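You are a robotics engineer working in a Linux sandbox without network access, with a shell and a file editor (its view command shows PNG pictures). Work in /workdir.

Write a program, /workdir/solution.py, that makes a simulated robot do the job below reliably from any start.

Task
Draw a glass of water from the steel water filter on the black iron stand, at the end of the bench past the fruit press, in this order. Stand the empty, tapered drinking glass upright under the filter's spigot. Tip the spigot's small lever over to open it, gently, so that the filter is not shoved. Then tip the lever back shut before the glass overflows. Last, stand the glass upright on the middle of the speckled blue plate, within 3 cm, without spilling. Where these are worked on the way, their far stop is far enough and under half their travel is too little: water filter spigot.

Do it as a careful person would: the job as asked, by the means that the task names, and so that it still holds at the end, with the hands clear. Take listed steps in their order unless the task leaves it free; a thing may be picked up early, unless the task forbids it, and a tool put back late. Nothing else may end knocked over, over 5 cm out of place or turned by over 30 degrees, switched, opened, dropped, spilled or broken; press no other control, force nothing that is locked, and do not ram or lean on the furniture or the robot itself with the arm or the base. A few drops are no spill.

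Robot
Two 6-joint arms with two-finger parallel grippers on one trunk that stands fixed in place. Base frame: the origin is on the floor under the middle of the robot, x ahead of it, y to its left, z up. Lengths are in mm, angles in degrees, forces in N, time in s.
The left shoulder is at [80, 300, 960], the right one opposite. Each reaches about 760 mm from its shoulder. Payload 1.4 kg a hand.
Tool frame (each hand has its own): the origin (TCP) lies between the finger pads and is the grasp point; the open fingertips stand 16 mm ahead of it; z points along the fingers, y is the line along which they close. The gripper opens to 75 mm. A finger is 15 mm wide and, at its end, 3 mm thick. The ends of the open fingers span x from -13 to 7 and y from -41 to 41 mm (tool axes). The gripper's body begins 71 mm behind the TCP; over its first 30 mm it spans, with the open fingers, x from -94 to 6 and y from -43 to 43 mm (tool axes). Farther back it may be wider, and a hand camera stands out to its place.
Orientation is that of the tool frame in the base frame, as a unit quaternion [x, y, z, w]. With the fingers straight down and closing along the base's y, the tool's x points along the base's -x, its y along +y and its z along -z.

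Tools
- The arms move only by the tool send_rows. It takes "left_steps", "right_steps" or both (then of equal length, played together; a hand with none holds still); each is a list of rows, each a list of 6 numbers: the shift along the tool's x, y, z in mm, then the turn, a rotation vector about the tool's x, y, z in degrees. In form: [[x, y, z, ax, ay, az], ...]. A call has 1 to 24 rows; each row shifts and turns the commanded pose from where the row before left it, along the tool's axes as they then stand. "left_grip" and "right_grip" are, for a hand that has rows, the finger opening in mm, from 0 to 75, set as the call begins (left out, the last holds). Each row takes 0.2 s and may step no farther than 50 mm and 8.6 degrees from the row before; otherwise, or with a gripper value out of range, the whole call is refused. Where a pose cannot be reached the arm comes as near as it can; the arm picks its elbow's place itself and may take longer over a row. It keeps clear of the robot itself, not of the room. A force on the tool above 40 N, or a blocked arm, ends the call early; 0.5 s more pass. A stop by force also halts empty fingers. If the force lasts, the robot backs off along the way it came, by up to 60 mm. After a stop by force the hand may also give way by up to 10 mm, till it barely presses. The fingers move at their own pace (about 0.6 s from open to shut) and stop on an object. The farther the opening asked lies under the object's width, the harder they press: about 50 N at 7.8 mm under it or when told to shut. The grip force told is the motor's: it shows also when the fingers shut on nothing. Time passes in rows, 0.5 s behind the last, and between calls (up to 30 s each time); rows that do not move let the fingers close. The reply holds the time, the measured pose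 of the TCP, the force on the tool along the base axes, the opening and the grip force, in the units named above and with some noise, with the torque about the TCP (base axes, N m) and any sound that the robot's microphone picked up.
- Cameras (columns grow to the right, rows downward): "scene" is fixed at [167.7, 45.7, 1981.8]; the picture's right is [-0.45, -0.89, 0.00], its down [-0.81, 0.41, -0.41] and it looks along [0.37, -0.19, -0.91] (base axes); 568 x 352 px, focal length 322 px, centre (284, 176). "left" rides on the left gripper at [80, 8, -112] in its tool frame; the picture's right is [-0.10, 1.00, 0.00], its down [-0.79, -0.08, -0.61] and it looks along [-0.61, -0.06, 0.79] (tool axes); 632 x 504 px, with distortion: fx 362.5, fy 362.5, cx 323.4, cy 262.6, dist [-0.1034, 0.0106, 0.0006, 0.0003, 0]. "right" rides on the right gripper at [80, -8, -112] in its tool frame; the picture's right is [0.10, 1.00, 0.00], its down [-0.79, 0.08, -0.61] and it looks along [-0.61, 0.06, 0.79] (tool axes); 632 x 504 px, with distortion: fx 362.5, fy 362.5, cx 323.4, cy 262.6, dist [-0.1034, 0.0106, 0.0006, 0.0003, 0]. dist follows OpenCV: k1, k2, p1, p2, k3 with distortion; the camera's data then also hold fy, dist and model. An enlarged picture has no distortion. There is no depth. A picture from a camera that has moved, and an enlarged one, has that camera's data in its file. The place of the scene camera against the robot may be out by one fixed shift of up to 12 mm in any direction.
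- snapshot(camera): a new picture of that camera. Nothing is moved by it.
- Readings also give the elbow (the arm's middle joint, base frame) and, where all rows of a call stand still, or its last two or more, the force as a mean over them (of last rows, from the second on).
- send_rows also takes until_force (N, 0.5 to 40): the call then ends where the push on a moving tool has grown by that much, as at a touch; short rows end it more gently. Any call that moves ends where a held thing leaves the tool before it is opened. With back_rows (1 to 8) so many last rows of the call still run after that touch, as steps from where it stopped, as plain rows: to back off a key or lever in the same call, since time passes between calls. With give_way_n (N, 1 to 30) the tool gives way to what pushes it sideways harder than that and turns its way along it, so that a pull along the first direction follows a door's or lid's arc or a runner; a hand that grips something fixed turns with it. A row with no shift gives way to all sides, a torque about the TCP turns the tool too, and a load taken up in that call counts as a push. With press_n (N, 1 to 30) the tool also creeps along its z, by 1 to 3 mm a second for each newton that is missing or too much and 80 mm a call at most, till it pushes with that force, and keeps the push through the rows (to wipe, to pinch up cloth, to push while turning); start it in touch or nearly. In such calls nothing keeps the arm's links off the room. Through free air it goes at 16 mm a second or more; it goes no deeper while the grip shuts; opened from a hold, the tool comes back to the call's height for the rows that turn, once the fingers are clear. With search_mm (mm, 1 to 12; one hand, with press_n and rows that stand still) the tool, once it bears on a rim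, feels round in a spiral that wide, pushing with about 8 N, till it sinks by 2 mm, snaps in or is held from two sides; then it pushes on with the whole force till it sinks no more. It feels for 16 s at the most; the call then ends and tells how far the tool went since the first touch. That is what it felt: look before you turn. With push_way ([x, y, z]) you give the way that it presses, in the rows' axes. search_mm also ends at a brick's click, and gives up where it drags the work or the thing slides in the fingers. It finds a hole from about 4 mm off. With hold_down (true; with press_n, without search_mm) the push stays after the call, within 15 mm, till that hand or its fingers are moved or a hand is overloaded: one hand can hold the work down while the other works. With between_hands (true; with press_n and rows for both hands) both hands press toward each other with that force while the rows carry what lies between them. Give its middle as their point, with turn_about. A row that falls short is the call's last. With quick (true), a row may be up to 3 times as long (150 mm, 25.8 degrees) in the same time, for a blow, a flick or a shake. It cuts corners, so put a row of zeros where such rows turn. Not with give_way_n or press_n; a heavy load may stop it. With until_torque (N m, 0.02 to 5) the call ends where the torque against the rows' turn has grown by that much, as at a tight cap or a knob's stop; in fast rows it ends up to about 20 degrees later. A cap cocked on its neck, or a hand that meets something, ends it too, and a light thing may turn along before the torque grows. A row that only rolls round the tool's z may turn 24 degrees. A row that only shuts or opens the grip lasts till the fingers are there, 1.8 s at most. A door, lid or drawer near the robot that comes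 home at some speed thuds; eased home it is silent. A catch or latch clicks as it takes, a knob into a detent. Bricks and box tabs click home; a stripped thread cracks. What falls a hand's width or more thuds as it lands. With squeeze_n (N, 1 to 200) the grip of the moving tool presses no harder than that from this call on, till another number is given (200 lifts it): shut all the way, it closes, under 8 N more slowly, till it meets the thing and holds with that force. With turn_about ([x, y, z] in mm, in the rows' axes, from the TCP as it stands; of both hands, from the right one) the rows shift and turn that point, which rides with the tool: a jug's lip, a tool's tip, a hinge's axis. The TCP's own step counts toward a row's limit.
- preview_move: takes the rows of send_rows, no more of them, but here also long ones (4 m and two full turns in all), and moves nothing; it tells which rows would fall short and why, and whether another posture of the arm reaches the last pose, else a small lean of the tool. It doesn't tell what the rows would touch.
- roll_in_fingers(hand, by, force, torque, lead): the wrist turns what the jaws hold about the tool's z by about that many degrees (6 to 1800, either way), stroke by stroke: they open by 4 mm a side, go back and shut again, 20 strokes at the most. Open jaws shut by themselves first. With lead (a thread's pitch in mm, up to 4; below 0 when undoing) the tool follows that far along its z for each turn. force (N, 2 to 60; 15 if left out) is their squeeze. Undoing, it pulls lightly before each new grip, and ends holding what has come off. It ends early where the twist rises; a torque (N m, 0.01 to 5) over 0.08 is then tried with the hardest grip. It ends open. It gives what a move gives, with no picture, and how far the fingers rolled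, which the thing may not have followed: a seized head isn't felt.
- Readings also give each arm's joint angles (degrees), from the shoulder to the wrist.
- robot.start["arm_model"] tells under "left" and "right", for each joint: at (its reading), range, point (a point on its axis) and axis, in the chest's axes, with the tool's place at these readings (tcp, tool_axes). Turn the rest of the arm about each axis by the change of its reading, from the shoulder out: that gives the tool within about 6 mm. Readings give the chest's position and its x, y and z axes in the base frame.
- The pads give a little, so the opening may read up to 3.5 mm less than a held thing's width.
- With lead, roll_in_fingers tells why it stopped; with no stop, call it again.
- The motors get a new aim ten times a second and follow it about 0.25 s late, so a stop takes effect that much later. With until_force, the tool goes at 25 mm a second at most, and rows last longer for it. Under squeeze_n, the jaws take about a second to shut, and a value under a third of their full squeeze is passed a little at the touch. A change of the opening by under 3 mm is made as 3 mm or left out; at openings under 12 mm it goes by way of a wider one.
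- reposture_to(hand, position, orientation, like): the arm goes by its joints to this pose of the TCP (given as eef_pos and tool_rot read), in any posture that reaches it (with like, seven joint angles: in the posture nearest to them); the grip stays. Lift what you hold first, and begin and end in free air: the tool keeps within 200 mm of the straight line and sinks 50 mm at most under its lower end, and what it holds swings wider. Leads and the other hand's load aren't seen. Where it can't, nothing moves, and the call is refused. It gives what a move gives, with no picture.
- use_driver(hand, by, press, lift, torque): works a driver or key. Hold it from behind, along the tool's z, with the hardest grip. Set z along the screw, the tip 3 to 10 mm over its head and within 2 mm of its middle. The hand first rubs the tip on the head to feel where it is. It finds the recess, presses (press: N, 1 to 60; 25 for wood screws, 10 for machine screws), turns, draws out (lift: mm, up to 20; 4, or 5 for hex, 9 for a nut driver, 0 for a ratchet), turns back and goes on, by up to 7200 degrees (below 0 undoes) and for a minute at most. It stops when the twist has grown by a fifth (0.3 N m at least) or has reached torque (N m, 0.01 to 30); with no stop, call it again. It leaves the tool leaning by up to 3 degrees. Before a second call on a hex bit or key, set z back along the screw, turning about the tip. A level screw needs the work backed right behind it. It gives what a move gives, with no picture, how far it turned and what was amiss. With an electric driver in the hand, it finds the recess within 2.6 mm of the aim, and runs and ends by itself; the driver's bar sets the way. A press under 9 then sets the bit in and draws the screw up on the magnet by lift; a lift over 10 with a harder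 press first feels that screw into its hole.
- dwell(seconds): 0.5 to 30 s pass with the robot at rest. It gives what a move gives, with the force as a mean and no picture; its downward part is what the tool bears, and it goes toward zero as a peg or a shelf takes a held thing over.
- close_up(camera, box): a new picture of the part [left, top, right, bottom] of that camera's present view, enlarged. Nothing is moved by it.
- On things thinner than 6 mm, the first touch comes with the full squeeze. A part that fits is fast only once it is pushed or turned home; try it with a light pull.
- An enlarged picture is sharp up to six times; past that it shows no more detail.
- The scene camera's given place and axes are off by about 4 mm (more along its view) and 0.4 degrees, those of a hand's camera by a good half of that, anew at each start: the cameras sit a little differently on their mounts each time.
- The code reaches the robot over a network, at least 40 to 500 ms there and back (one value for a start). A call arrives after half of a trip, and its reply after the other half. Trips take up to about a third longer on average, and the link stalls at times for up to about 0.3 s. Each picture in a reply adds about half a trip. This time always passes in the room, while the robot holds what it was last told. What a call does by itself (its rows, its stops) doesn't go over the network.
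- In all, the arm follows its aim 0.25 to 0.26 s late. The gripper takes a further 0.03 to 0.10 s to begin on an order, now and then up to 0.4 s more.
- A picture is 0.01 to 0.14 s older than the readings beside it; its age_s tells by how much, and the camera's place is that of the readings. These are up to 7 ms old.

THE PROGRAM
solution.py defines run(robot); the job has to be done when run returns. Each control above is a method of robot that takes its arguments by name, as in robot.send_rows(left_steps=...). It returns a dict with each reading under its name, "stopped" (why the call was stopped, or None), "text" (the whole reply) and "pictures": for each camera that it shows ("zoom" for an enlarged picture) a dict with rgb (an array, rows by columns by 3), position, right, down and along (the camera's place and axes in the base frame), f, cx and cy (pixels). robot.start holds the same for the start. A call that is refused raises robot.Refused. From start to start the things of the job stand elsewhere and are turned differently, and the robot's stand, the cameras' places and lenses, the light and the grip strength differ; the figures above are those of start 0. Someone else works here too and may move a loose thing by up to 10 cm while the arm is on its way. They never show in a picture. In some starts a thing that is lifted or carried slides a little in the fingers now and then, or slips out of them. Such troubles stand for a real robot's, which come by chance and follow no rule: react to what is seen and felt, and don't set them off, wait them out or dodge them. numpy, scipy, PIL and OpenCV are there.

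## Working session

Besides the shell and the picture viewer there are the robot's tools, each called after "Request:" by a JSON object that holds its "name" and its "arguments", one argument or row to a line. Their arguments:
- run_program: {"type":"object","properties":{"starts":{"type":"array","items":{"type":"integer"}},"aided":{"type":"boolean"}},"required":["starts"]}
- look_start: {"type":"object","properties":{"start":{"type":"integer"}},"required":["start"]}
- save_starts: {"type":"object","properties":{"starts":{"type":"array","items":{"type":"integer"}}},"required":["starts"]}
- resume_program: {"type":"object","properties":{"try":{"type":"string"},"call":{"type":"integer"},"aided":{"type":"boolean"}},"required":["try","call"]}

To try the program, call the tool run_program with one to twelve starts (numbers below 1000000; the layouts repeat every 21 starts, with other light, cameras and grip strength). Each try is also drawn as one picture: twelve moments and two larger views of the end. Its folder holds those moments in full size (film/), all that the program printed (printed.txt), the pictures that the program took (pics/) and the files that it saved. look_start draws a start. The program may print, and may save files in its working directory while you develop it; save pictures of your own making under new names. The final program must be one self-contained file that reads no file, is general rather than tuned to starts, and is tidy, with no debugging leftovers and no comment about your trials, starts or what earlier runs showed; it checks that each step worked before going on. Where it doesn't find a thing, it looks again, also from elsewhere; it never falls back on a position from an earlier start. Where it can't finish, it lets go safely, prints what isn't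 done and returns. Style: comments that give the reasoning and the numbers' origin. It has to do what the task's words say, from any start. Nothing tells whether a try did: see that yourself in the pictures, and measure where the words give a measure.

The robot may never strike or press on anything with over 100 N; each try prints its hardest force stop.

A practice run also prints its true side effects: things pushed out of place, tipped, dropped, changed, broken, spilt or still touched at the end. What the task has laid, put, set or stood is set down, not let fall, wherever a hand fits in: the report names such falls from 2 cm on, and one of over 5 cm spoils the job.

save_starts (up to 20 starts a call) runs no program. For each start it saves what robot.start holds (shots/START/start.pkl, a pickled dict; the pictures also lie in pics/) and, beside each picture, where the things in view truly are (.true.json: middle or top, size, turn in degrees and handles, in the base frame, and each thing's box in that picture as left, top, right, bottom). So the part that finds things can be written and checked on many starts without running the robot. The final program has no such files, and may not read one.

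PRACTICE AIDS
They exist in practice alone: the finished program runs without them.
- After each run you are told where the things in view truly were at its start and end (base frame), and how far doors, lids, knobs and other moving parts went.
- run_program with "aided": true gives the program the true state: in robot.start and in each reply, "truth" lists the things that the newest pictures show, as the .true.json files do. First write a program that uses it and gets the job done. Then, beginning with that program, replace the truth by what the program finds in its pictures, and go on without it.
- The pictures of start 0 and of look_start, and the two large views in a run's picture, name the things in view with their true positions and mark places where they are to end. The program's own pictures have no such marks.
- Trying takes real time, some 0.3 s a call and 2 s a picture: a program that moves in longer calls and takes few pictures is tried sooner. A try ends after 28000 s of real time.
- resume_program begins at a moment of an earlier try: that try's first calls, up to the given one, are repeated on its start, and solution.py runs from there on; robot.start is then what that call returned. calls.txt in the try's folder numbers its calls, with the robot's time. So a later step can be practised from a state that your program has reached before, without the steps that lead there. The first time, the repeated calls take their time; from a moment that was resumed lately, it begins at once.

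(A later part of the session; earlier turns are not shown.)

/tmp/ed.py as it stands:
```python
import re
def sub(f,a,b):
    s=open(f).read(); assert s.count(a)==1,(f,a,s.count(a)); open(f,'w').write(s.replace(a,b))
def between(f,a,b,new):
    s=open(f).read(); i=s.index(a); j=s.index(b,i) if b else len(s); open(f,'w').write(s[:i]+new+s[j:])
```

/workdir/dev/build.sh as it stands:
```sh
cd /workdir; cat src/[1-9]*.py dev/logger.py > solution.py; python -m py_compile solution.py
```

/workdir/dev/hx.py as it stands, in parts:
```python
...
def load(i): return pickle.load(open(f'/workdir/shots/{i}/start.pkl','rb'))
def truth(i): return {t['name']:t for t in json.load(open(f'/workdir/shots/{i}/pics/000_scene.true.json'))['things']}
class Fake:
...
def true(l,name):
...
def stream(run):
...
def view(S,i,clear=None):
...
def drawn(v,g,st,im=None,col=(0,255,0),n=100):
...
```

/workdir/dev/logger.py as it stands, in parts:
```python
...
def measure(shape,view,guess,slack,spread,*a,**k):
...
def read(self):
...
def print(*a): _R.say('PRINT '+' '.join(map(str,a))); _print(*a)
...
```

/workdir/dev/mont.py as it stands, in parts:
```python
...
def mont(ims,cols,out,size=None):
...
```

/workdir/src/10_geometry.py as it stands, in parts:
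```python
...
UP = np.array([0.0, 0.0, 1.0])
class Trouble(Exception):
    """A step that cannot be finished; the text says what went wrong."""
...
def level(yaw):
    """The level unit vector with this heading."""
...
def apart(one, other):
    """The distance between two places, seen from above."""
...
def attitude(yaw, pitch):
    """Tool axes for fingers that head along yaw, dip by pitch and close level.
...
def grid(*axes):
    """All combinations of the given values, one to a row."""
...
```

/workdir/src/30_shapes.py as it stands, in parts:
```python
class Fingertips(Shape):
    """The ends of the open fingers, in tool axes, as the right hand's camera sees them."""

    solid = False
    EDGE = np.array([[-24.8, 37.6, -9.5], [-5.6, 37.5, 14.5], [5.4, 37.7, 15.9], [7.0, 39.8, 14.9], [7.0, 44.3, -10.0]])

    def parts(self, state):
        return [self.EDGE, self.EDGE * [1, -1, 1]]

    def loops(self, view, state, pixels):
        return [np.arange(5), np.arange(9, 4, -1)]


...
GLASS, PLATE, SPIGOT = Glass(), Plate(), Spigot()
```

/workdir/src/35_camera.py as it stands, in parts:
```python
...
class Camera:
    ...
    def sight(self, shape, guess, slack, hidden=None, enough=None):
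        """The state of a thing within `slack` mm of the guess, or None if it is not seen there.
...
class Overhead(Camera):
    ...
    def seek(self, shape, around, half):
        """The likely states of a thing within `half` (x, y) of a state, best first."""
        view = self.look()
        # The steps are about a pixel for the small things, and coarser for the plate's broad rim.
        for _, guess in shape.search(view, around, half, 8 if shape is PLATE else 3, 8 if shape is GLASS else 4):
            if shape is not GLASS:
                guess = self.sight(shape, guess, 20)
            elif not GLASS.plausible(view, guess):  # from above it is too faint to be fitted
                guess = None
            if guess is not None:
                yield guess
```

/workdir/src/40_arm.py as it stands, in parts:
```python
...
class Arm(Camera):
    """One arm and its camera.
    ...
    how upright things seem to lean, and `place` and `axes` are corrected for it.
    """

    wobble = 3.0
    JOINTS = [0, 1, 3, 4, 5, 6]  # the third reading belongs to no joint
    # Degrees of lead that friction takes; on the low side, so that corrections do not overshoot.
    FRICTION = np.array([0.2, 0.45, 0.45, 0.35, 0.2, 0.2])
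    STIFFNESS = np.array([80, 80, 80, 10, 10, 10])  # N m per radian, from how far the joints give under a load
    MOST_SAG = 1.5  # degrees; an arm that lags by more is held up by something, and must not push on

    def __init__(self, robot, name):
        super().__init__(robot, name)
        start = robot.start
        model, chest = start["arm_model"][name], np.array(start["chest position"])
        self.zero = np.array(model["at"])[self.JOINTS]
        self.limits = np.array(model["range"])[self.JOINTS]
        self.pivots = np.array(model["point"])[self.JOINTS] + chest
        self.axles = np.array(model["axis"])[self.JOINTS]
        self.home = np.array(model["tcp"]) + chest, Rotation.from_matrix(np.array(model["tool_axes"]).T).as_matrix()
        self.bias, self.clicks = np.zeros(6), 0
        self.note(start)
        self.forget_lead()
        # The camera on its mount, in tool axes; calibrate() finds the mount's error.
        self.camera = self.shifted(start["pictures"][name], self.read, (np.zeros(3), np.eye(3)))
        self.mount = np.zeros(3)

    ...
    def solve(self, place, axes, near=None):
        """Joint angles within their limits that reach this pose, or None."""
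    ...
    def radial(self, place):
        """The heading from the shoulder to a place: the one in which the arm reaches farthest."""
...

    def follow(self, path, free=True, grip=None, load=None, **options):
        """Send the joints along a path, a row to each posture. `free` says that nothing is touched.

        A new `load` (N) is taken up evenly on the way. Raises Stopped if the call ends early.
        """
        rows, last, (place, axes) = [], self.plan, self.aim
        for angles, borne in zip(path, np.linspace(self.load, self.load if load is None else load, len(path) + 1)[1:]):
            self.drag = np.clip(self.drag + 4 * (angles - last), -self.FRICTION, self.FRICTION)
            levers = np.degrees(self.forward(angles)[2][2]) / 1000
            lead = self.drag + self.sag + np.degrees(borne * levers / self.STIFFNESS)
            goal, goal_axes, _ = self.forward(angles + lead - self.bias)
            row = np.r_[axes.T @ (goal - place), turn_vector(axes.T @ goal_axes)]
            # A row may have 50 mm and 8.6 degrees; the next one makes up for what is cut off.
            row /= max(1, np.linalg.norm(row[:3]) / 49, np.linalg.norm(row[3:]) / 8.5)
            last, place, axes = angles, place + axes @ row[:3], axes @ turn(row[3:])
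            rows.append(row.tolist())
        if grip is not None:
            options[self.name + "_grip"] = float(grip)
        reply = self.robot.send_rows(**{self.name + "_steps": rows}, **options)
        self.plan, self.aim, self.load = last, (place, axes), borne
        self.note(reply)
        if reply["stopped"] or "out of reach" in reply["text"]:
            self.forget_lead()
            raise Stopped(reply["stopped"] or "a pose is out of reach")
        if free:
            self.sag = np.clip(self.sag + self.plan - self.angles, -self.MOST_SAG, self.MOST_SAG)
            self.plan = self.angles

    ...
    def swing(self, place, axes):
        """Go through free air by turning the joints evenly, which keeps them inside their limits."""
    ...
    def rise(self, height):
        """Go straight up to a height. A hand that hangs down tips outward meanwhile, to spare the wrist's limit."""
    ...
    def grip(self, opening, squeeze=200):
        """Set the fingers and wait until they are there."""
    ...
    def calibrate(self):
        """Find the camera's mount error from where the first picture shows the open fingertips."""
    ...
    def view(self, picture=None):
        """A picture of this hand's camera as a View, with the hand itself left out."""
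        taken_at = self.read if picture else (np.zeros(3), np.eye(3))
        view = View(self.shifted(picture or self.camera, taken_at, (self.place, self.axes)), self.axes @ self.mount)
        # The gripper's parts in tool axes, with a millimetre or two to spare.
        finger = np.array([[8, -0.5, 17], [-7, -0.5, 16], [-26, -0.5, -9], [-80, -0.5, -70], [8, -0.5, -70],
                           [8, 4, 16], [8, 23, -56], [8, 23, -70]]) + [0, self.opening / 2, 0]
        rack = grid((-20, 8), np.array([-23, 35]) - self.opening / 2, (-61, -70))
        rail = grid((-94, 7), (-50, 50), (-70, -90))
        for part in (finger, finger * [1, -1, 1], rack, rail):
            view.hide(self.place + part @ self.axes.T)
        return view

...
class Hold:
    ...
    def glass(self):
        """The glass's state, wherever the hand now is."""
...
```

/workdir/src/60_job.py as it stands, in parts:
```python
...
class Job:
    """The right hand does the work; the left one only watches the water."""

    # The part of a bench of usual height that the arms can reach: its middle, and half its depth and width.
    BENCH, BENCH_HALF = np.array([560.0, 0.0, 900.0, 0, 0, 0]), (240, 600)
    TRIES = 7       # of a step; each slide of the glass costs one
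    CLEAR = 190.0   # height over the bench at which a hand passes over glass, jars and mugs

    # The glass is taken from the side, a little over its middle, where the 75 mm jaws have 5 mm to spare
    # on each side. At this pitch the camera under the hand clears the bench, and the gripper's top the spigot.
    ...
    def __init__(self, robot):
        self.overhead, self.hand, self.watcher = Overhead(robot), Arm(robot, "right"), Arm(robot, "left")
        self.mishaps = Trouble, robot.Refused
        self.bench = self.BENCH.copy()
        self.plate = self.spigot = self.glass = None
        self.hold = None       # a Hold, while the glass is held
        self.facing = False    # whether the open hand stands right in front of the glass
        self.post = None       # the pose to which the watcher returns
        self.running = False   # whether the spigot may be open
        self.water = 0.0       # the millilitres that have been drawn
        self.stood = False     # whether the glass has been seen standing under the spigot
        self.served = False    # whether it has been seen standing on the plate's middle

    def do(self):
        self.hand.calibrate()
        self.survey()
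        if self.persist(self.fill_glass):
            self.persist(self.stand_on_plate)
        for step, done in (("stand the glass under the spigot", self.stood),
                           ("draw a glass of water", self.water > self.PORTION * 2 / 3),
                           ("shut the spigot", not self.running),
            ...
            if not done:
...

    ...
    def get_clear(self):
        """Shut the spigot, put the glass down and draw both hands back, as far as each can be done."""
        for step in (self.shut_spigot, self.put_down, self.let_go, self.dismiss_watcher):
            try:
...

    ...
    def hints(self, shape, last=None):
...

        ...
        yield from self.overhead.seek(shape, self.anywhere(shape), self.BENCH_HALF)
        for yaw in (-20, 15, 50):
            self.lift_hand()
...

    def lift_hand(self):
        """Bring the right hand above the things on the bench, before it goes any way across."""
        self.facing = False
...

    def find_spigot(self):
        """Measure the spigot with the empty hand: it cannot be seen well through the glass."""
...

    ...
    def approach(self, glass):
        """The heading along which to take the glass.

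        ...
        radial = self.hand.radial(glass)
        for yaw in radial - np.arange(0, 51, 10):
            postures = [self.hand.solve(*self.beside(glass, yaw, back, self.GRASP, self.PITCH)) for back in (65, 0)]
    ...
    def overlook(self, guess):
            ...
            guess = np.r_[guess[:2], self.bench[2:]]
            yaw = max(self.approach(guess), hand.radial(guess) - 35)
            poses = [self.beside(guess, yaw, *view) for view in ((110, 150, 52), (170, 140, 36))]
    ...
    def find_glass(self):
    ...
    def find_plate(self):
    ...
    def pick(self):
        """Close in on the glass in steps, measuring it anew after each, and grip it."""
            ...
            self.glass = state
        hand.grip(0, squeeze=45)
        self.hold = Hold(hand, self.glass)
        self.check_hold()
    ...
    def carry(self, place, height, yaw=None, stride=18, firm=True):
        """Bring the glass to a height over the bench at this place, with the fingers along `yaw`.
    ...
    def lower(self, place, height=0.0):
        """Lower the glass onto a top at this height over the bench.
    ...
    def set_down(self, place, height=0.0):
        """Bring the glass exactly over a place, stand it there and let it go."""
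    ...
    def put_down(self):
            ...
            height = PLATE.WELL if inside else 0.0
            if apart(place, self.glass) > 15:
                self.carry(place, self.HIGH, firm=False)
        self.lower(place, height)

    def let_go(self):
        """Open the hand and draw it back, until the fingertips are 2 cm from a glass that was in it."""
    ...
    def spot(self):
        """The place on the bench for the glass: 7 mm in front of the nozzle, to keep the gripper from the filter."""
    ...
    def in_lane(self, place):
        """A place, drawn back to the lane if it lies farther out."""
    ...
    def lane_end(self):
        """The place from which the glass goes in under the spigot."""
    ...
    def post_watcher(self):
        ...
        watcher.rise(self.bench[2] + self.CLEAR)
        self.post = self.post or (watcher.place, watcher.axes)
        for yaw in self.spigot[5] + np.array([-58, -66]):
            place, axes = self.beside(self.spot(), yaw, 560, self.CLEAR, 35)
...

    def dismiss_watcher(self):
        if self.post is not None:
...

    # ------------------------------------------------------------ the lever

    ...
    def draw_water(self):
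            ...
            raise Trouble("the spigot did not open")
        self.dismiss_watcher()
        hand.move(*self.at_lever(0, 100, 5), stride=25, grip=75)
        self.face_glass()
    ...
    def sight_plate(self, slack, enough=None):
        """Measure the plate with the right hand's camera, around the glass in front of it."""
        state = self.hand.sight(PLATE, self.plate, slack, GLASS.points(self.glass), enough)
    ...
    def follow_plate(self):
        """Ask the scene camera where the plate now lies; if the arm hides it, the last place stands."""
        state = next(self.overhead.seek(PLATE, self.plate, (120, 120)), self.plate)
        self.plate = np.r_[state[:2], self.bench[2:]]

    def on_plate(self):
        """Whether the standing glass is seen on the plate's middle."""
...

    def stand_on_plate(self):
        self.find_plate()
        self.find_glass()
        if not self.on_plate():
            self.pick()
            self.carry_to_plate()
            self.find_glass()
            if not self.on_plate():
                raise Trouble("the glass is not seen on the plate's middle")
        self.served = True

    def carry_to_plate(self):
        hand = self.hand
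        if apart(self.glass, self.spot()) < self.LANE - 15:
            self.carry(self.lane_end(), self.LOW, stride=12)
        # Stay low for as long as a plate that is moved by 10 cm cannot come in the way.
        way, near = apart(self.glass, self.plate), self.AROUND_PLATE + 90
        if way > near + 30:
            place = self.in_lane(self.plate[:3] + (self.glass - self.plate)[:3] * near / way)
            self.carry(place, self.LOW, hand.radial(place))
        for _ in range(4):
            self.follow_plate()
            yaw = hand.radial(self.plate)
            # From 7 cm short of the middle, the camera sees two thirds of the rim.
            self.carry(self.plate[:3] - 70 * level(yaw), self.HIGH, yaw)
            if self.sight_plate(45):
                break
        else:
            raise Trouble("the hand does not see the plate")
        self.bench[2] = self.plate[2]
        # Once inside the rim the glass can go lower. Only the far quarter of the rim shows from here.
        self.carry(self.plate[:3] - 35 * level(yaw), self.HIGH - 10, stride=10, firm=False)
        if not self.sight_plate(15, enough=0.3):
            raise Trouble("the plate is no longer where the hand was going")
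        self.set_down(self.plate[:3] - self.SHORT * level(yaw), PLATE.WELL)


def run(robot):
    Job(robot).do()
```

```bash
cd /workdir; tail -34 runs/022_start10/fits.txt | cut -c1-220; grep -n "lever [0-9]" runs/022_start8/fits.txt | cut -c1-150; cd dev; python fits.py 022_start10 3 127 135 136 137 138 2>&1 | tail -1
```

```text
  [106] held d [-1  0  0  0  0] q 0.88 err [ 2 -1 -2]
[107] 170.5 carry_to_plate>carry>reach r [ 552 -114  996] w 66.2 g 554 -112 929 1 
  [108] held d [ 2  1  0  1 -1] q 0.81 err [ 4  0 -2]
[109] 174.3 carry_to_plate>carry>reach r [550 -40 997] w 66.2 g 551 -38 929 1 
  [110] held d [ 0 -1  0  0  0] q 0.86 err [3 0 0]
  [112] scene Plate [565 223 896] [ 0.3 -0.1  0. ] q 0.97 err [ -1   9 -14]
[113] 178.7 carry_to_plate>carry>reach r [ 551  -39 1007] w 66.2 g 552 -36 938 1 
[114] 179.8 carry_to_plate>carry>reach r [ 550  -40 1013] w 66.2 g 551 -37 944 1 
  [115] held d [0 0 0 0 0] q 0.90 err [ 3 -1  0]
[116] 183.6 carry_to_plate>carry>reach r [ 535   27 1018] w 66.2 g 536 30 950 1 
  [117] held d [-1  0  0  0  0] q 0.77 err [4 0 0]
[118] 187.3 carry_to_plate>carry>reach r [ 524  100 1017] w 66.2 g 525 104 947 1 
  [119] held d [ 1  1  0  1 -1] q 0.70 err [4 0 1]
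[120] 191.0 carry_to_plate>carry>reach r [ 514  172 1015] w 66.2 g 514 176 943 2 
  [121] held d [ 2  0  0 -2 -1] q 0.62 err [ 6 -1  3]
  [122] right Plate [569 215 908] [0.8 0.4 0. ] q 0.89 err [ 3  1 -2]
[123] 195.6 carry_to_plate>carry>reach r [ 540  184 1001] w 66.2 g 537 190 929 1 
  [124] held d [ 1  0 -1  0 -1] q 0.64 err [ 9 -2  2]
  [125] right Plate [572 212 909] [0.7 0.4 0. ] q 0.90 err [ 6 -2 -1]
PRINT Trouble: a pose is out of reach
[126] 199.7 get_clear>put_down>pause r [ 540  184 1001] w 66.2 g 537 190 929 2 
  [127] held d [-3  2  0  2  3] q 0.65 err [6 0 2]
[128] 202.7 put_down>carry>reach r [ 537  186 1006] w 66.2 g 537 190 931 4 
  [129] held d [1 0 0 0 0] q 0.65 err [5 0 5]
PRINT Trouble in getting clear: a pose is out of reach
[130] 205.8 get_clear>let_go>grip r [ 539  186 1014] w 75.0 g 536 190 915 0 
[131] 208.8 get_clear>let_go r [ 488  131 1016] w 75.0 g 536 190 915 0 
  [133] scene Plate [565 223 896] [0.2 0.  0. ] q 0.76 err [ -1   9 -14]
[134] 211.8 overlook>lift_hand>rise r [ 487  131 1098] w 75.0 g 536 190 915 0 
[135] 213.6 find_glass>overlook>swing r [ 421   71 1044] w 75.0 g 536 190 915 0 
  [137] right Glass [550 204 909] [-2.4  3.5  0. ] q 0.64 err [14 14 -6]
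  [138] right Plate [584 228 930] [ 3.  -2.6  0. ] q 0.95 err [18 14 20]
PRINT The glass stands 19 mm from the plate's middle.
peak 139 MB cpu 47 s
53:[58] 87.2 fill_glass>draw_water>tip r [ 700 -446 1127] w 11.2 g 696 -451 910 0 lever 34.8 695 -450 
54:[59] 88.3 draw_water>tip>grip r [ 700 -446 1127] w 26.3 g 696 -451 910 0 lever 50.0 695 -449 ['heard: click']
55:[60] 89.3 draw_water>pinch>grip r [ 699 -446 1127] w 11.8 g 696 -451 910 0 lever 50.0 695 -449 
57:[62] 90.7 draw_water>let_run>pause r [ 699 -446 1127] w 11.8 g 696 -451 910 0 lever 50.0 695 -449 
59:[64] 92.0 draw_water>let_run>pause r [ 699 -446 1127] w 11.8 g 696 -451 910 0 lever 50.0 695 -449 
61:[66] 93.4 draw_water>let_run>pause r [ 699 -446 1127] w 11.8 g 696 -451 910 0 lever 50.0 695 -449 
62:[67] 95.9 fill_glass>draw_water>tip r [ 686 -448 1127] w 11.8 g 696 -451 910 0 lever 15.3 695 -450 
63:[68] 96.9 draw_water>tip>grip r [ 686 -447 1127] w 25.8 g 696 -451 910 0 lever 0.0 695 -450 ['heard: click']
65:[70] 99.4 shut_spigot>sight_lever>reach r [ 650 -444 1131] w 33.6 g 696 -451 910 0 lever 0.0 695 -450 
KeyError: 135
```

```bash
cd /workdir/dev; python fits.py 022_start10 3 122 125 127 136 137 138
```

```text
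(no output)
```

View /workdir/v/m.png

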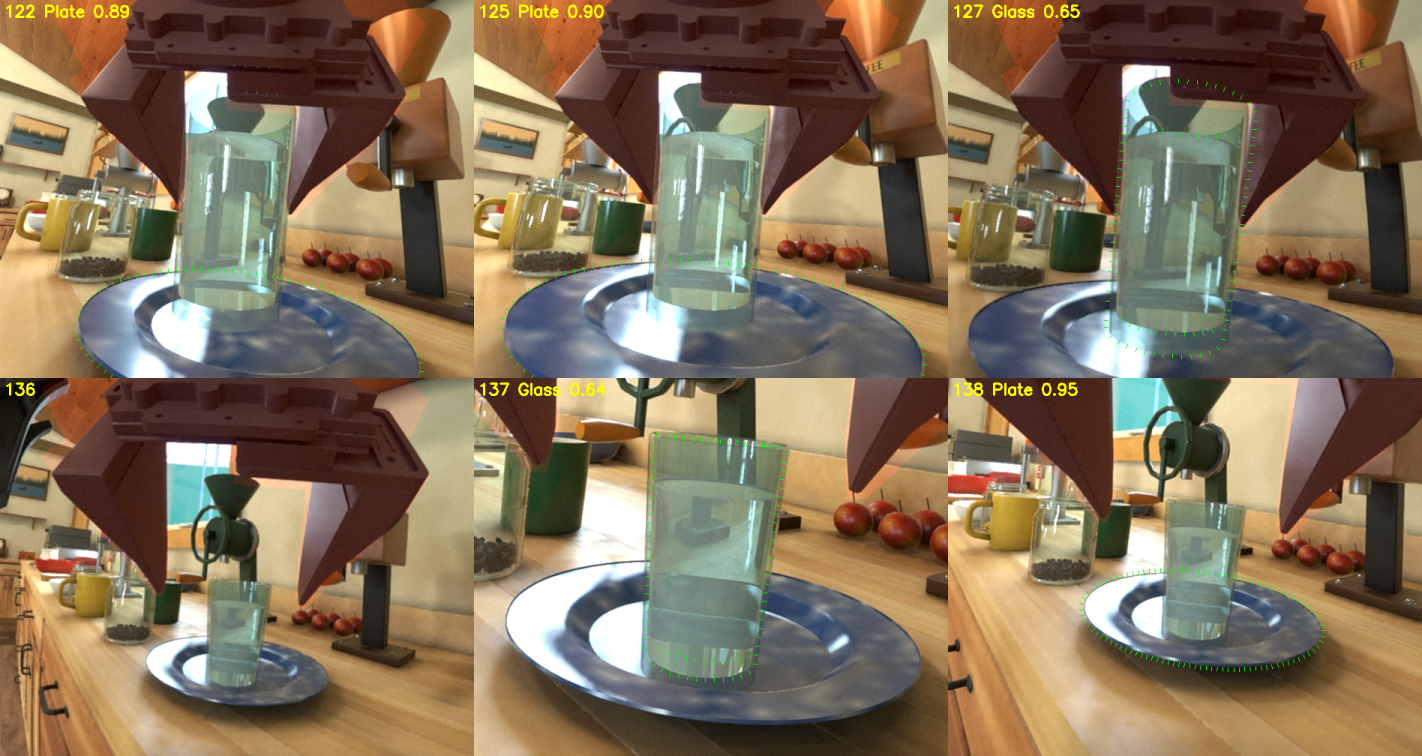

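```bash
cd /workdir/dev; cat > t1.py <<'E'
from hx import *
ims=[]
for run,i in (('022_start10',133),('021_start4',163),('021_start0',134)):
    S=stream(run); v=view(S,i); ims.append(v.rgb[:,:,::-1].astype('uint8'))
for run in ('022_start4','022_start8','022_start11'):
    S=stream(run); i=max(S['view']); v=view(S,i); im=v.rgb[:,:,::-1].astype('uint8')[::-1,::-1]; ims.append(cv2.resize(im,ims[0].shape[1::-1]))
mont(ims,3,'/workdir/v/m.png')
E
python t1.py; for s in 4 8 11; do tail -5 ../runs/022_start$s/fits.txt; done
```

```text
[160] 254.5 find_glass>overlook>swing r [ 461   56 1052] w 75.0 g 591 163 915 0 
  [162] right Glass [579 156 912] [-2.   2.8  0. ] q 0.84 err [-12  -7  -3]
  [163] right Plate [599 170 924] [ 2.4 -2.   0. ] q 1.00 err [ 5  7 14]
PRINT The glass stands 6 mm from the plate's middle.
peak 142 MB cpu 54 s
[125] 180.9 find_glass>overlook>swing r [ 478   19 1065] w 74.5 g 566 82 915 0 
  [127] right Glass [550  81 912] [-0.4  1.8  0. ] q 0.79 err [-16  -1  -3]
  [128] right Plate [566  85 907] [ 0.2 -0.6  0. ] q 1.00 err [-1  6 -3]
PRINT The glass stands 5 mm from the plate's middle.
peak 138 MB cpu 42 s
[122] 187.7 find_glass>overlook>swing r [ 411  -77 1071] w 74.6 g 506 -28 915 0 
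  [124] right Glass [483 -37 915] [-0.1  1.4  0. ] q 0.76 err [-23  -9   0]
  [125] right Plate [497 -31 909] [-0.2 -0.4  0. ] q 1.00 err [-12  -7  -1]
PRINT The glass stands 8 mm from the plate's middle.
peak 140 MB cpu 39 s
```

View /workdir/v/m.png

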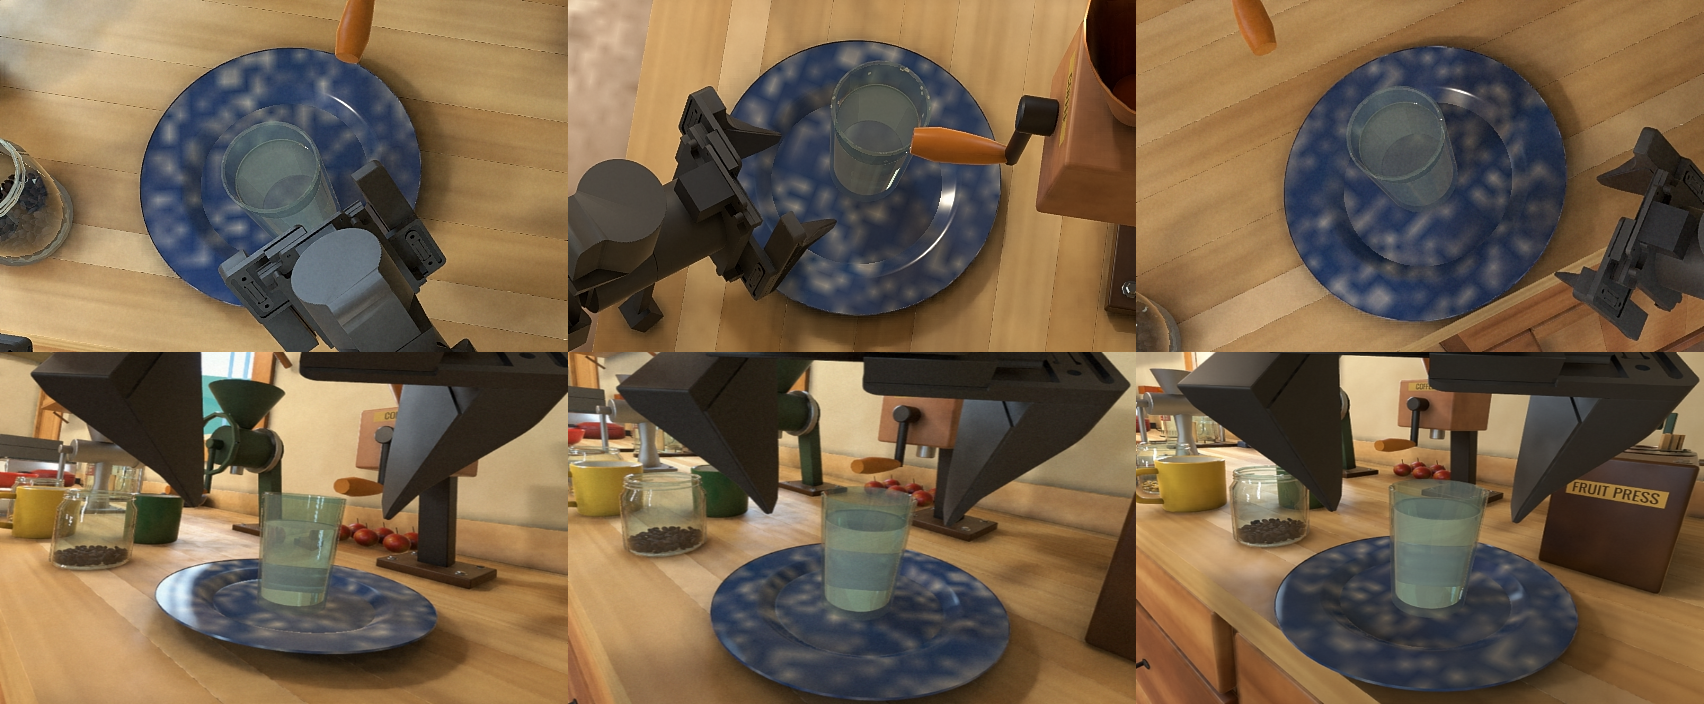

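```bash
cd /workdir/dev; cat > t1.py <<'E'
from hx import *
for i in (10,4):
  st=load(i); a=Arm(Fake(st),'right'); print(a.pivots, a.limits.T)
  for yaw in (45,-15):
    for z in (981,1010):
      out=[]
      for p in (35,30,25,22,20,15,10):
        q=a.solve(a.pivots[0]*[1,1,0]+500*level(yaw)+z*UP,attitude(yaw,p)); 
        for r in range(500,800,2):
            q2=a.solve(a.pivots[0]*[1,1,0]+r*level(yaw)+z*UP,attitude(yaw,p),q)
            if q2 is None: break
            q=q2
        out.append((p,r))
      print(i,yaw,z,out,q)
for i in range(21):
    T=truth(i); st=load(i); a=Arm(Fake(st),'right'); b=Arm(Fake(st),'left')
    p=np.array(T['dinner plate']['centre']); g=np.array(T['drinking glass']['centre'])
    print(i,round(apart(p,a.pivots[0])),round(apart(p,b.pivots[0])),round(apart(g,a.pivots[0])))
E
python t1.py
```

```text
[[  60.  -300.2  919.2]
 [  80.  -300.3  960.1]
 [ 116.5 -300.4 1221.6]
 [ 349.5 -301.3 1124.9]
 [ 389.2 -301.5 1051. ]
 [ 349.8 -301.5 1015.6]] [[-148.  -88.    2.  -88.    2. -118.]
 [ 173.  118.  175.   88.  178.  118.]]
10 45 981 [(35, 670), (30, 692), (25, 710), (22, 720), (20, 728), (15, 742), (10, 756)] [45.  76.1 18.1  5.9 90.  -0. ]
10 45 1010 [(35, 658), (30, 680), (25, 700), (22, 712), (20, 718), (15, 734), (10, 748)] [45.  70.7 22.1  7.1 90.  -0. ]
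10 -15 981 [(35, 670), (30, 692), (25, 710), (22, 720), (20, 728), (15, 742), (10, 756)] [-15.   76.1  18.1   5.9  90.   -0. ]
10 -15 1010 [(35, 658), (30, 680), (25, 700), (22, 712), (20, 718), (15, 734), (10, 748)] [-15.   70.7  22.1   7.1  90.   -0. ]
[[  59.9 -300.1  919.1]
 [  79.9 -300.2  960. ]
 [ 116.1 -300.3 1221.5]
 [ 349.2 -301.3 1125.1]
 [ 389.1 -301.5 1051.3]
 [ 349.8 -301.2 1015.8]] [[-148.  -88.    2.  -88.    2. -118.]
 [ 173.  118.  175.   88.  178.  118.]]
4 45 981 [(35, 670), (30, 692), (25, 710), (22, 720), (20, 728), (15, 742), (10, 756)] [45.  76.4 17.3  6.3 90.  -0. ]
4 45 1010 [(35, 658), (30, 680), (25, 700), (22, 710), (20, 718), (15, 734), (10, 748)] [45.  70.9 21.7  7.4 90.  -0. ]
4 -15 981 [(35, 670), (30, 692), (25, 710), (22, 720), (20, 728), (15, 742), (10, 756)] [-15.   76.4  17.3   6.3  90.   -0. ]
4 -15 1010 [(35, 658), (30, 680), (25, 700), (22, 710), (20, 718), (15, 734), (10, 748)] [-15.   71.   21.6   7.4  90.   -0. ]
0 600 507 517
1 529 538 480
2 603 469 516
3 515 576 425
4 707 551 548
5 644 607 510
6 611 563 473
7 537 577 462
8 633 553 410
9 694 524 591
10 721 513 429
11 527 554 478
12 643 494 576
13 521 574 428
14 635 541 523
15 534 529 430
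16 571 563 553
17 578 517 288
18 632 599 424
19 514 550 497
20 525 549 430
```

```bash
cd /workdir; grep -h -o ".\{0,120\}out of reach.\{0,200\}" runs/*/printed.txt runs/*/fits.txt runs/*/calls.txt 2>/dev/null | sort | uniq -c | sort -rn | head; cd dev; cat > t1.py <<'E'
from hx import *
ims=[]
for i in (0,10):
  st=load(i)
  for n in ('right','left'):
    a=Arm(Fake(st),n); a.calibrate(); print(a.mount)
    v=a.view(st['pictures'][n]); im=np.clip(v.rgb[:,:,::-1]*1.5,0,255).astype('uint8'); im[v.clear<0.5,2]=np.minimum(im[v.clear<0.5,2],205)+50; ims.append(im[::-1,::-1])
mont(ims,2,'/workdir/v/m.png')
E
python t1.py
```

```text
      1 Trouble: a pose is out of reach
      1 Trouble in getting clear: a pose is out of reach
      1 PRINT Trouble: a pose is out of reach
      1 PRINT Trouble in getting clear: a pose is out of reach
[-5.8  0.6  6.2]
[ 0.5 -0.2  0.7]
[-0.5 -0.8 -2.7]
[ 0.9 -5.5  1.7]
```

View /workdir/v/m.png

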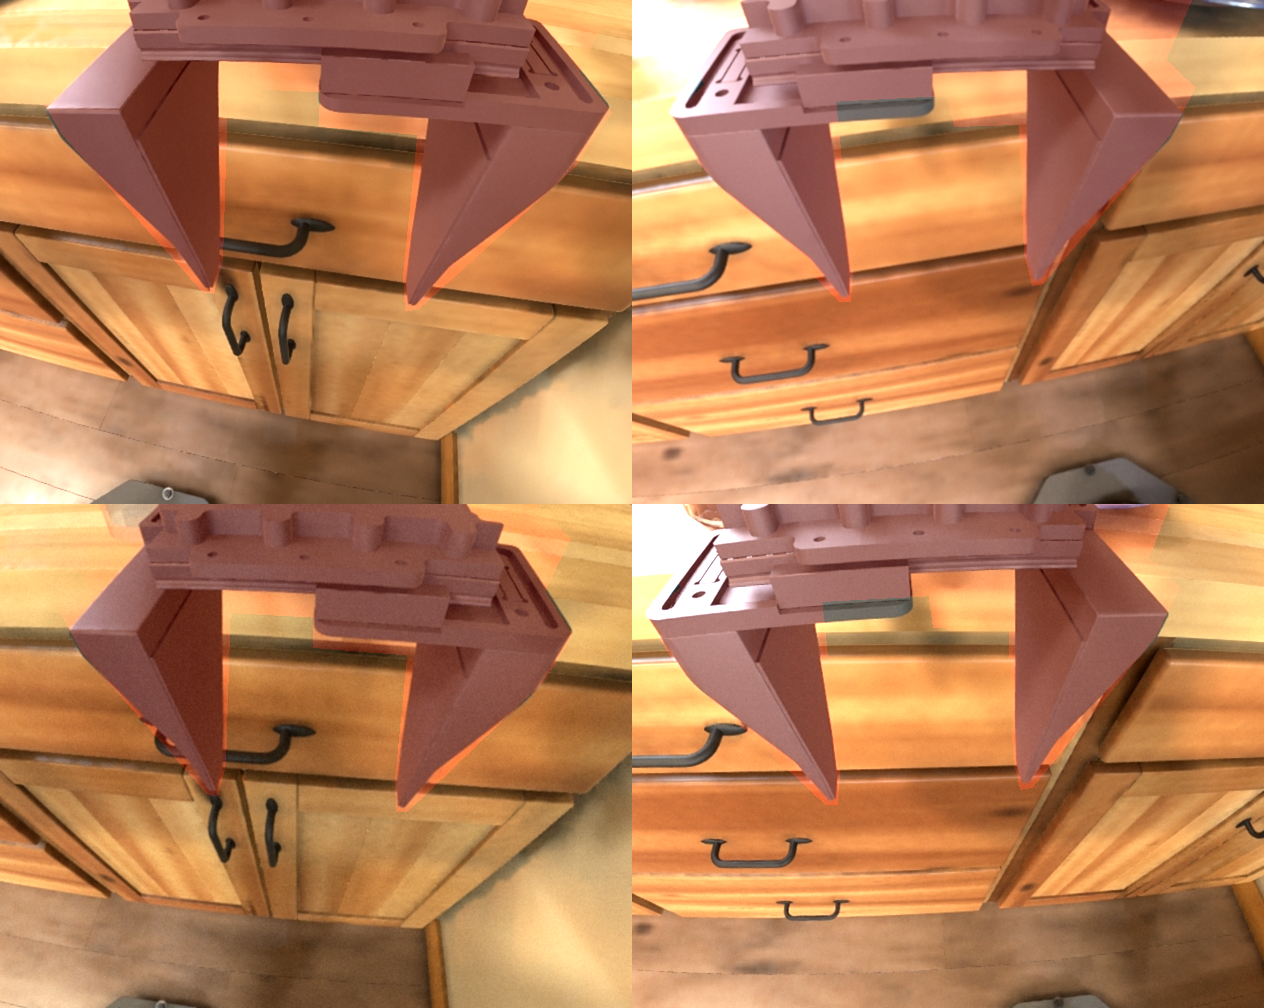

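```bash
cd /workdir; grep -a -h -o ".\{0,150\}out of reach.\{0,250\}" -r runs --include=*.pkl --include=*.txt 2>/dev/null | cut -c1-420| head -8
```

```text
right hand out of reach, approached as far as the arm can: row 9 (row 9: joint 4 at its end (1 is at the shoulder); short by 11.0 mm and 2.0 degrees)
9right hand out of reach, approached as far as the arm can
PRINT Trouble: a pose is out of reach
PRINT Trouble in getting clear: a pose is out of reach
Trouble: a pose is out of reach
Trouble in getting clear: a pose is out of reach
right hand out of reach, approached as far as the arm can: row 7 (row 7: joint 4 at its end (1 is at the shoulder); short by 11.0 mm and 1.0 degrees)
9right hand out of reach, approached as far as the arm can
```

```bash
cd /workdir/dev; cat > t1.py <<'E'
from hx import *
ims=[]
for run,i in (('022_start10',133),('021_start4',163),('021_start0',134)):
    S=stream(run); v=view(S,i); p=[f for f in S['fit'] if f[0]==i][0][2]
    t=true(S['call'][i-2],'drinking glass')['centre']; tp=true(S['call'][i-2],'dinner plate')['centre']
    g,q=GLASS.measure(v,np.r_[p[:3]+5*UP,0,0,0],40,[40,40,40,.4,.4,0])
    ray=g[:3]-v.origin; foot=g[:3]+ray*(p[2]+5-g[2])/ray[2]
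    print(g,q,foot-p[:3],np.subtract(t,tp))
    ims.append(drawn(v,GLASS,g))
# empty plates must give no glass
for run in ('022_start4','022_start8','022_start11','022_start10','021_start2'):
    S=stream(run)
    for f in S['fit']:
        if f[1]=='Plate' and S['view'][f[0]][0]=='scene':
            v=view(S,f[0]); g,q=GLASS.measure(v,np.r_[f[2][:3]+5*UP,0,0,0],40,[40,40,40,.4,.4,0]); print(run,f[0],round(q,2),end='; ')
mont(ims,3,'/workdir/v/m.png')
E
python t1.py
```

```text
[525.5 189.2 932.5   0.2   0.3   0. ] 0.725 [-30.1 -24.3   5. ] [-30. -24.  52.]
[604.4 165.8 941.7   0.3  -0.2   0. ] 0.73125 [ 5.5 15.9  5. ] [ 6. 14. 52.]
[517.8  79.9 934.2  -0.1  -0.2   0. ] 0.9125 [8.2 3.2 5. ] [ 7.  3. 52.]
022_start4 2 0.42; 022_start4 81 0.42; 022_start4 109 0.38; 022_start4 137 0.4; 022_start8 2 0.52; 022_start8 78 0.54; 022_start8 103 0.54; 022_start11 2 0.51; 022_start11 78 0.55; 022_start11 101 0.52; 022_start10 2 0.48; 022_start10 83 0.42; 022_start10 112 0.49; 022_start10 133 0.72; 021_start2 2 0.48; 021_start2 137 0.51; 021_start2 164 0.49; 021_start2 190 0.84; 021_start2 202 0.52; 
```

View /workdir/v/m.png

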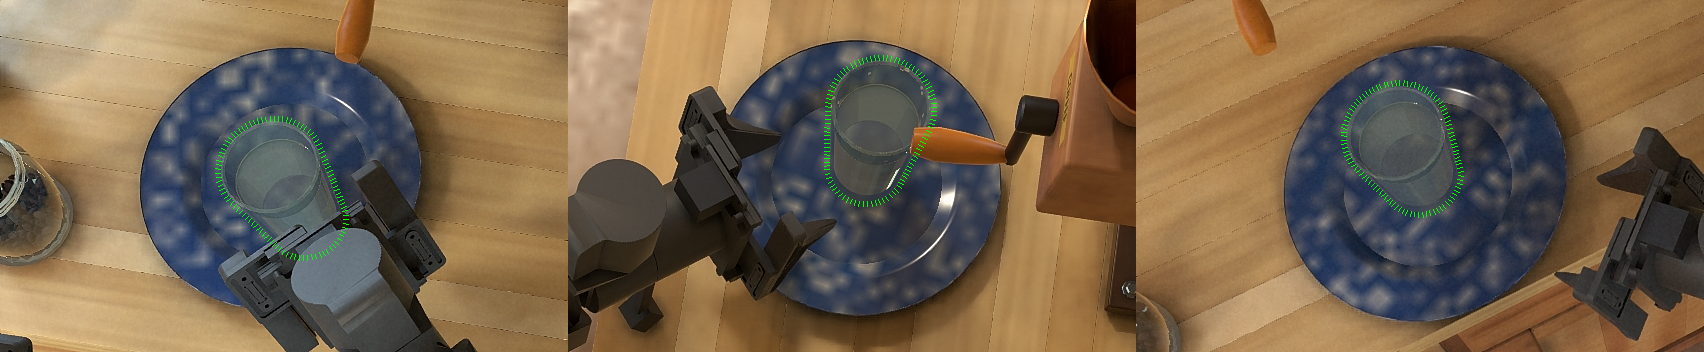

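```bash
cd /workdir; cat > /tmp/e3.py <<'E'
exec(open('/tmp/ed.py').read())
f='src/30_shapes.py'
sub(f,"as the right hand's camera sees them","as the hand's camera sees them")
f='src/35_camera.py'
sub(f,'''            if guess is not None:
                yield guess
''','''            if guess is not None:
                yield guess

    def glass_on(self, plate):
        """The foot of a glass near the middle of a plate as this camera has sighted it, or None."""
        well = np.r_[plate[:3] + PLATE.WELL * UP, 0, 0, 0]
        state = self.sight(GLASS, well, 40)
        if state is None:
            return None
        # Its distance from the camera is unsure, so follow the line of sight down to the plate.
        ray = state[:3] - self.view().origin
        return state[:3] + ray * (well[2] - state[2]) / ray[2]
''')
f='src/40_arm.py'
sub(f,'''        start = robot.start
''','''        self.side = 1 if name == "left" else -1  # the arms and hands mirror each other in y
        start = robot.start
''')
sub(f,'''        rack = grid((-20, 8), np.array([-23, 35]) - self.opening / 2, (-61, -70))
''','''        rack = grid((-20, 8), self.side * (self.opening / 2 + np.array([23, -35])), (-61, -70))
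''')
sub(f,'''    def follow(self, path''','''    def reaches(self, place):
        return apart(place, self.pivots[0]) < self.REACH

    def follow(self, path''')
sub(f,'''    MOST_SAG =''','''    REACH = 680.0   # mm from the shoulder at which it can stand a glass; the elbow is straight at 710
    MOST_SAG =''')
f='src/60_job.py'
s=open(f).read()
s=s.replace('self.watcher','self.other'); open(f,'w').write(s)
sub(f,'''    """The right hand does the work; the left one only watches the water."""''','''    """The right hand does the work. The left one watches the water, and takes over if the plate lies far off."""''')
sub(f,'''        self.post = None       # the pose to which the watcher returns
''','')
sub(f,'''        self.hand.calibrate()
''','''        self.hand.calibrate()
        self.other.calibrate()
''')
sub(f,'self.let_go, self.dismiss_watcher)','self.let_go, lambda: self.park(self.other))')
sub(f,'''        for yaw in (-20, 15, 50):''','''        for yaw in hand.side * np.array([20, -15, -50]):''')
sub(f,'''        """Bring the right hand above the things''','''        """Bring the hand above the things''')
sub(f,'''    def find_spigot(self):''','''    def park(self, arm):
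        """Take an arm out of the way and out of the scene camera's view, to above where it rested."""
        if apart(arm.place, arm.home[0]) > 30:
            arm.rise(self.bench[2] + self.CLEAR)
            arm.swing(np.r_[arm.home[0][:2], self.bench[2] + self.CLEAR], attitude(0, 55))

    def find_spigot(self):''')
sub(f,'''        for yaw in radial - np.arange(0, 51, 10):''','''        for yaw in radial + self.hand.side * np.arange(0, 51, 10):''')
sub(f,'''            yaw = max(self.approach(guess), hand.radial(guess) - 35)''','''            yaw = np.clip(self.approach(guess), hand.radial(guess) - 35, hand.radial(guess) + 35)''')
between(f,'    def dismiss_watcher','    # ------------------------------------------------------------ the lever','')
sub(f,'''        self.post = self.post or (watcher.place, watcher.axes)
''','')
sub(f,'''        self.dismiss_watcher()
''','''        self.park(self.other)
''')
between(f,'''            if apart(place, self.glass) > 15:
                self.carry''','''    def let_go''','''            if apart(place, self.glass) > 15 and self.hand.reaches(place):
                self.carry(place, self.HIGH, firm=False)
            else:
                place = self.glass
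        self.lower(place, height)

''')
between(f,'    def on_plate',None,'''    def stand_on_plate(self):
        self.find_plate()
        if not self.hand.reaches(self.plate):
            if not self.other.reaches(self.glass):
                self.fetch_glass()
                self.set_down(self.glass)
            self.park(self.hand)
            self.hand, self.other, self.facing = self.other, self.hand, False
        self.fetch_glass()
        self.carry_onto_plate()
        self.park(self.hand)
        off = self.off_middle()
        print(f"The glass stands {off:.0f} mm from the plate's middle.")
        # The task allows 30 mm; the rest is kept for the error of this measure.
        if off > 24:
            raise Trouble("the glass is too far from the plate's middle")
        self.served = True

    def fetch_glass(self):
        """Take the glass and carry it low, for as long as a plate that is moved by 10 cm cannot come in the way."""
        self.find_glass()
        self.pick()
        if apart(self.glass, self.spot()) < self.LANE - 15:
            self.carry(self.lane_end(), self.LOW, stride=12)
        way, near = apart(self.glass, self.plate), self.AROUND_PLATE + 90
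        if way > near + 30:
            place = self.in_lane(self.plate[:3] + (self.glass - self.plate)[:3] * near / way)
            self.carry(place, self.LOW, self.hand.radial(place))

    def carry_onto_plate(self):
        hand = self.hand
        for _ in range(4):
            self.follow_plate()
            if not hand.reaches(self.plate):
                raise Trouble("the plate has been moved out of this hand's reach")
            yaw = hand.radial(self.plate)
            # From 7 cm short of the middle, the camera sees two thirds of the rim.
            self.carry(self.plate[:3] - 70 * level(yaw), self.HIGH, yaw)
            if self.sight_plate(45):
                break
        else:
            raise Trouble("the hand does not see the plate")
        self.bench[2] = self.plate[2]
        # Once inside the rim the glass can go lower. Only the far quarter of the rim shows from here.
        self.carry(self.plate[:3] - 35 * level(yaw), self.HIGH - 10, stride=10, firm=False)
        if not self.sight_plate(15, enough=0.3):
            raise Trouble("the plate is no longer where the hand was going")
        self.set_down(self.plate[:3] - self.SHORT * level(yaw), PLATE.WELL)

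    def off_middle(self):
        """How far the standing glass is from the plate's middle.

        The scene camera tells best, for it looks from above and its own error is the same for both.
        """
        plate = self.overhead.sight(PLATE, self.plate, 40)
        foot = None if plate is None else self.overhead.glass_on(plate)
        if foot is not None:
            return apart(foot, plate)
        self.find_glass()
        if not self.sight_plate(40):
            raise Trouble("the plate is not seen around the glass")
        return apart(self.glass, self.plate)


def run(robot):
    Job(robot).do()
''')
sub(f,'''with the right hand's camera, around''','''with the hand's camera, around''')
sub(f,'''        self.plate = np.r_[state[:2], self.bench[2:]]''','''        self.plate = np.r_[state[:2], self.bench[2:]]''')
E
python /tmp/e3.py && sh dev/build.sh && grep -n "watcher" src/60_job.py
```

```text
171:        """Stand off from the glass, far enough to see all of it and to leave the watcher's view free."""
324:    def post_watcher(self):
329:        watcher = self.other
330:        watcher.rise(self.bench[2] + self.CLEAR)
333:            watcher.swing(place, axes)
334:            watcher.move(place - 55 * UP)
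336:            state = watcher.sight(GLASS, np.r_[self.glass[:3], 0, 0, 0], 90)
337:            state = None if state is None else watcher.sight(GLASS, state, 30)
340:            watcher.move(place)
344:        """Whether the watcher still sees the glass's rim within 7 mm of where it was."""
390:        watched = self.post_watcher()
```

```bash
cd /workdir; cat > /tmp/e4.py <<'E'
exec(open('/tmp/ed.py').read())
sub('src/60_job.py','''        hand.grip(0, squeeze=45)
''','''        self.bench[2] = self.glass[2]  # as this hand reads heights, in this posture
        hand.grip(0, squeeze=45)
''')
E
python /tmp/e4.py; sh dev/build.sh; cat > dev/brief.sh <<'E'
for d in /workdir/runs/$1_*; do echo "== $d"; grep -E "PRINT|stopped|stops|heard|peak" $d/fits.txt | grep -v "heard: click" | cut -c1-230; done
E
```

```text
(no output)
```

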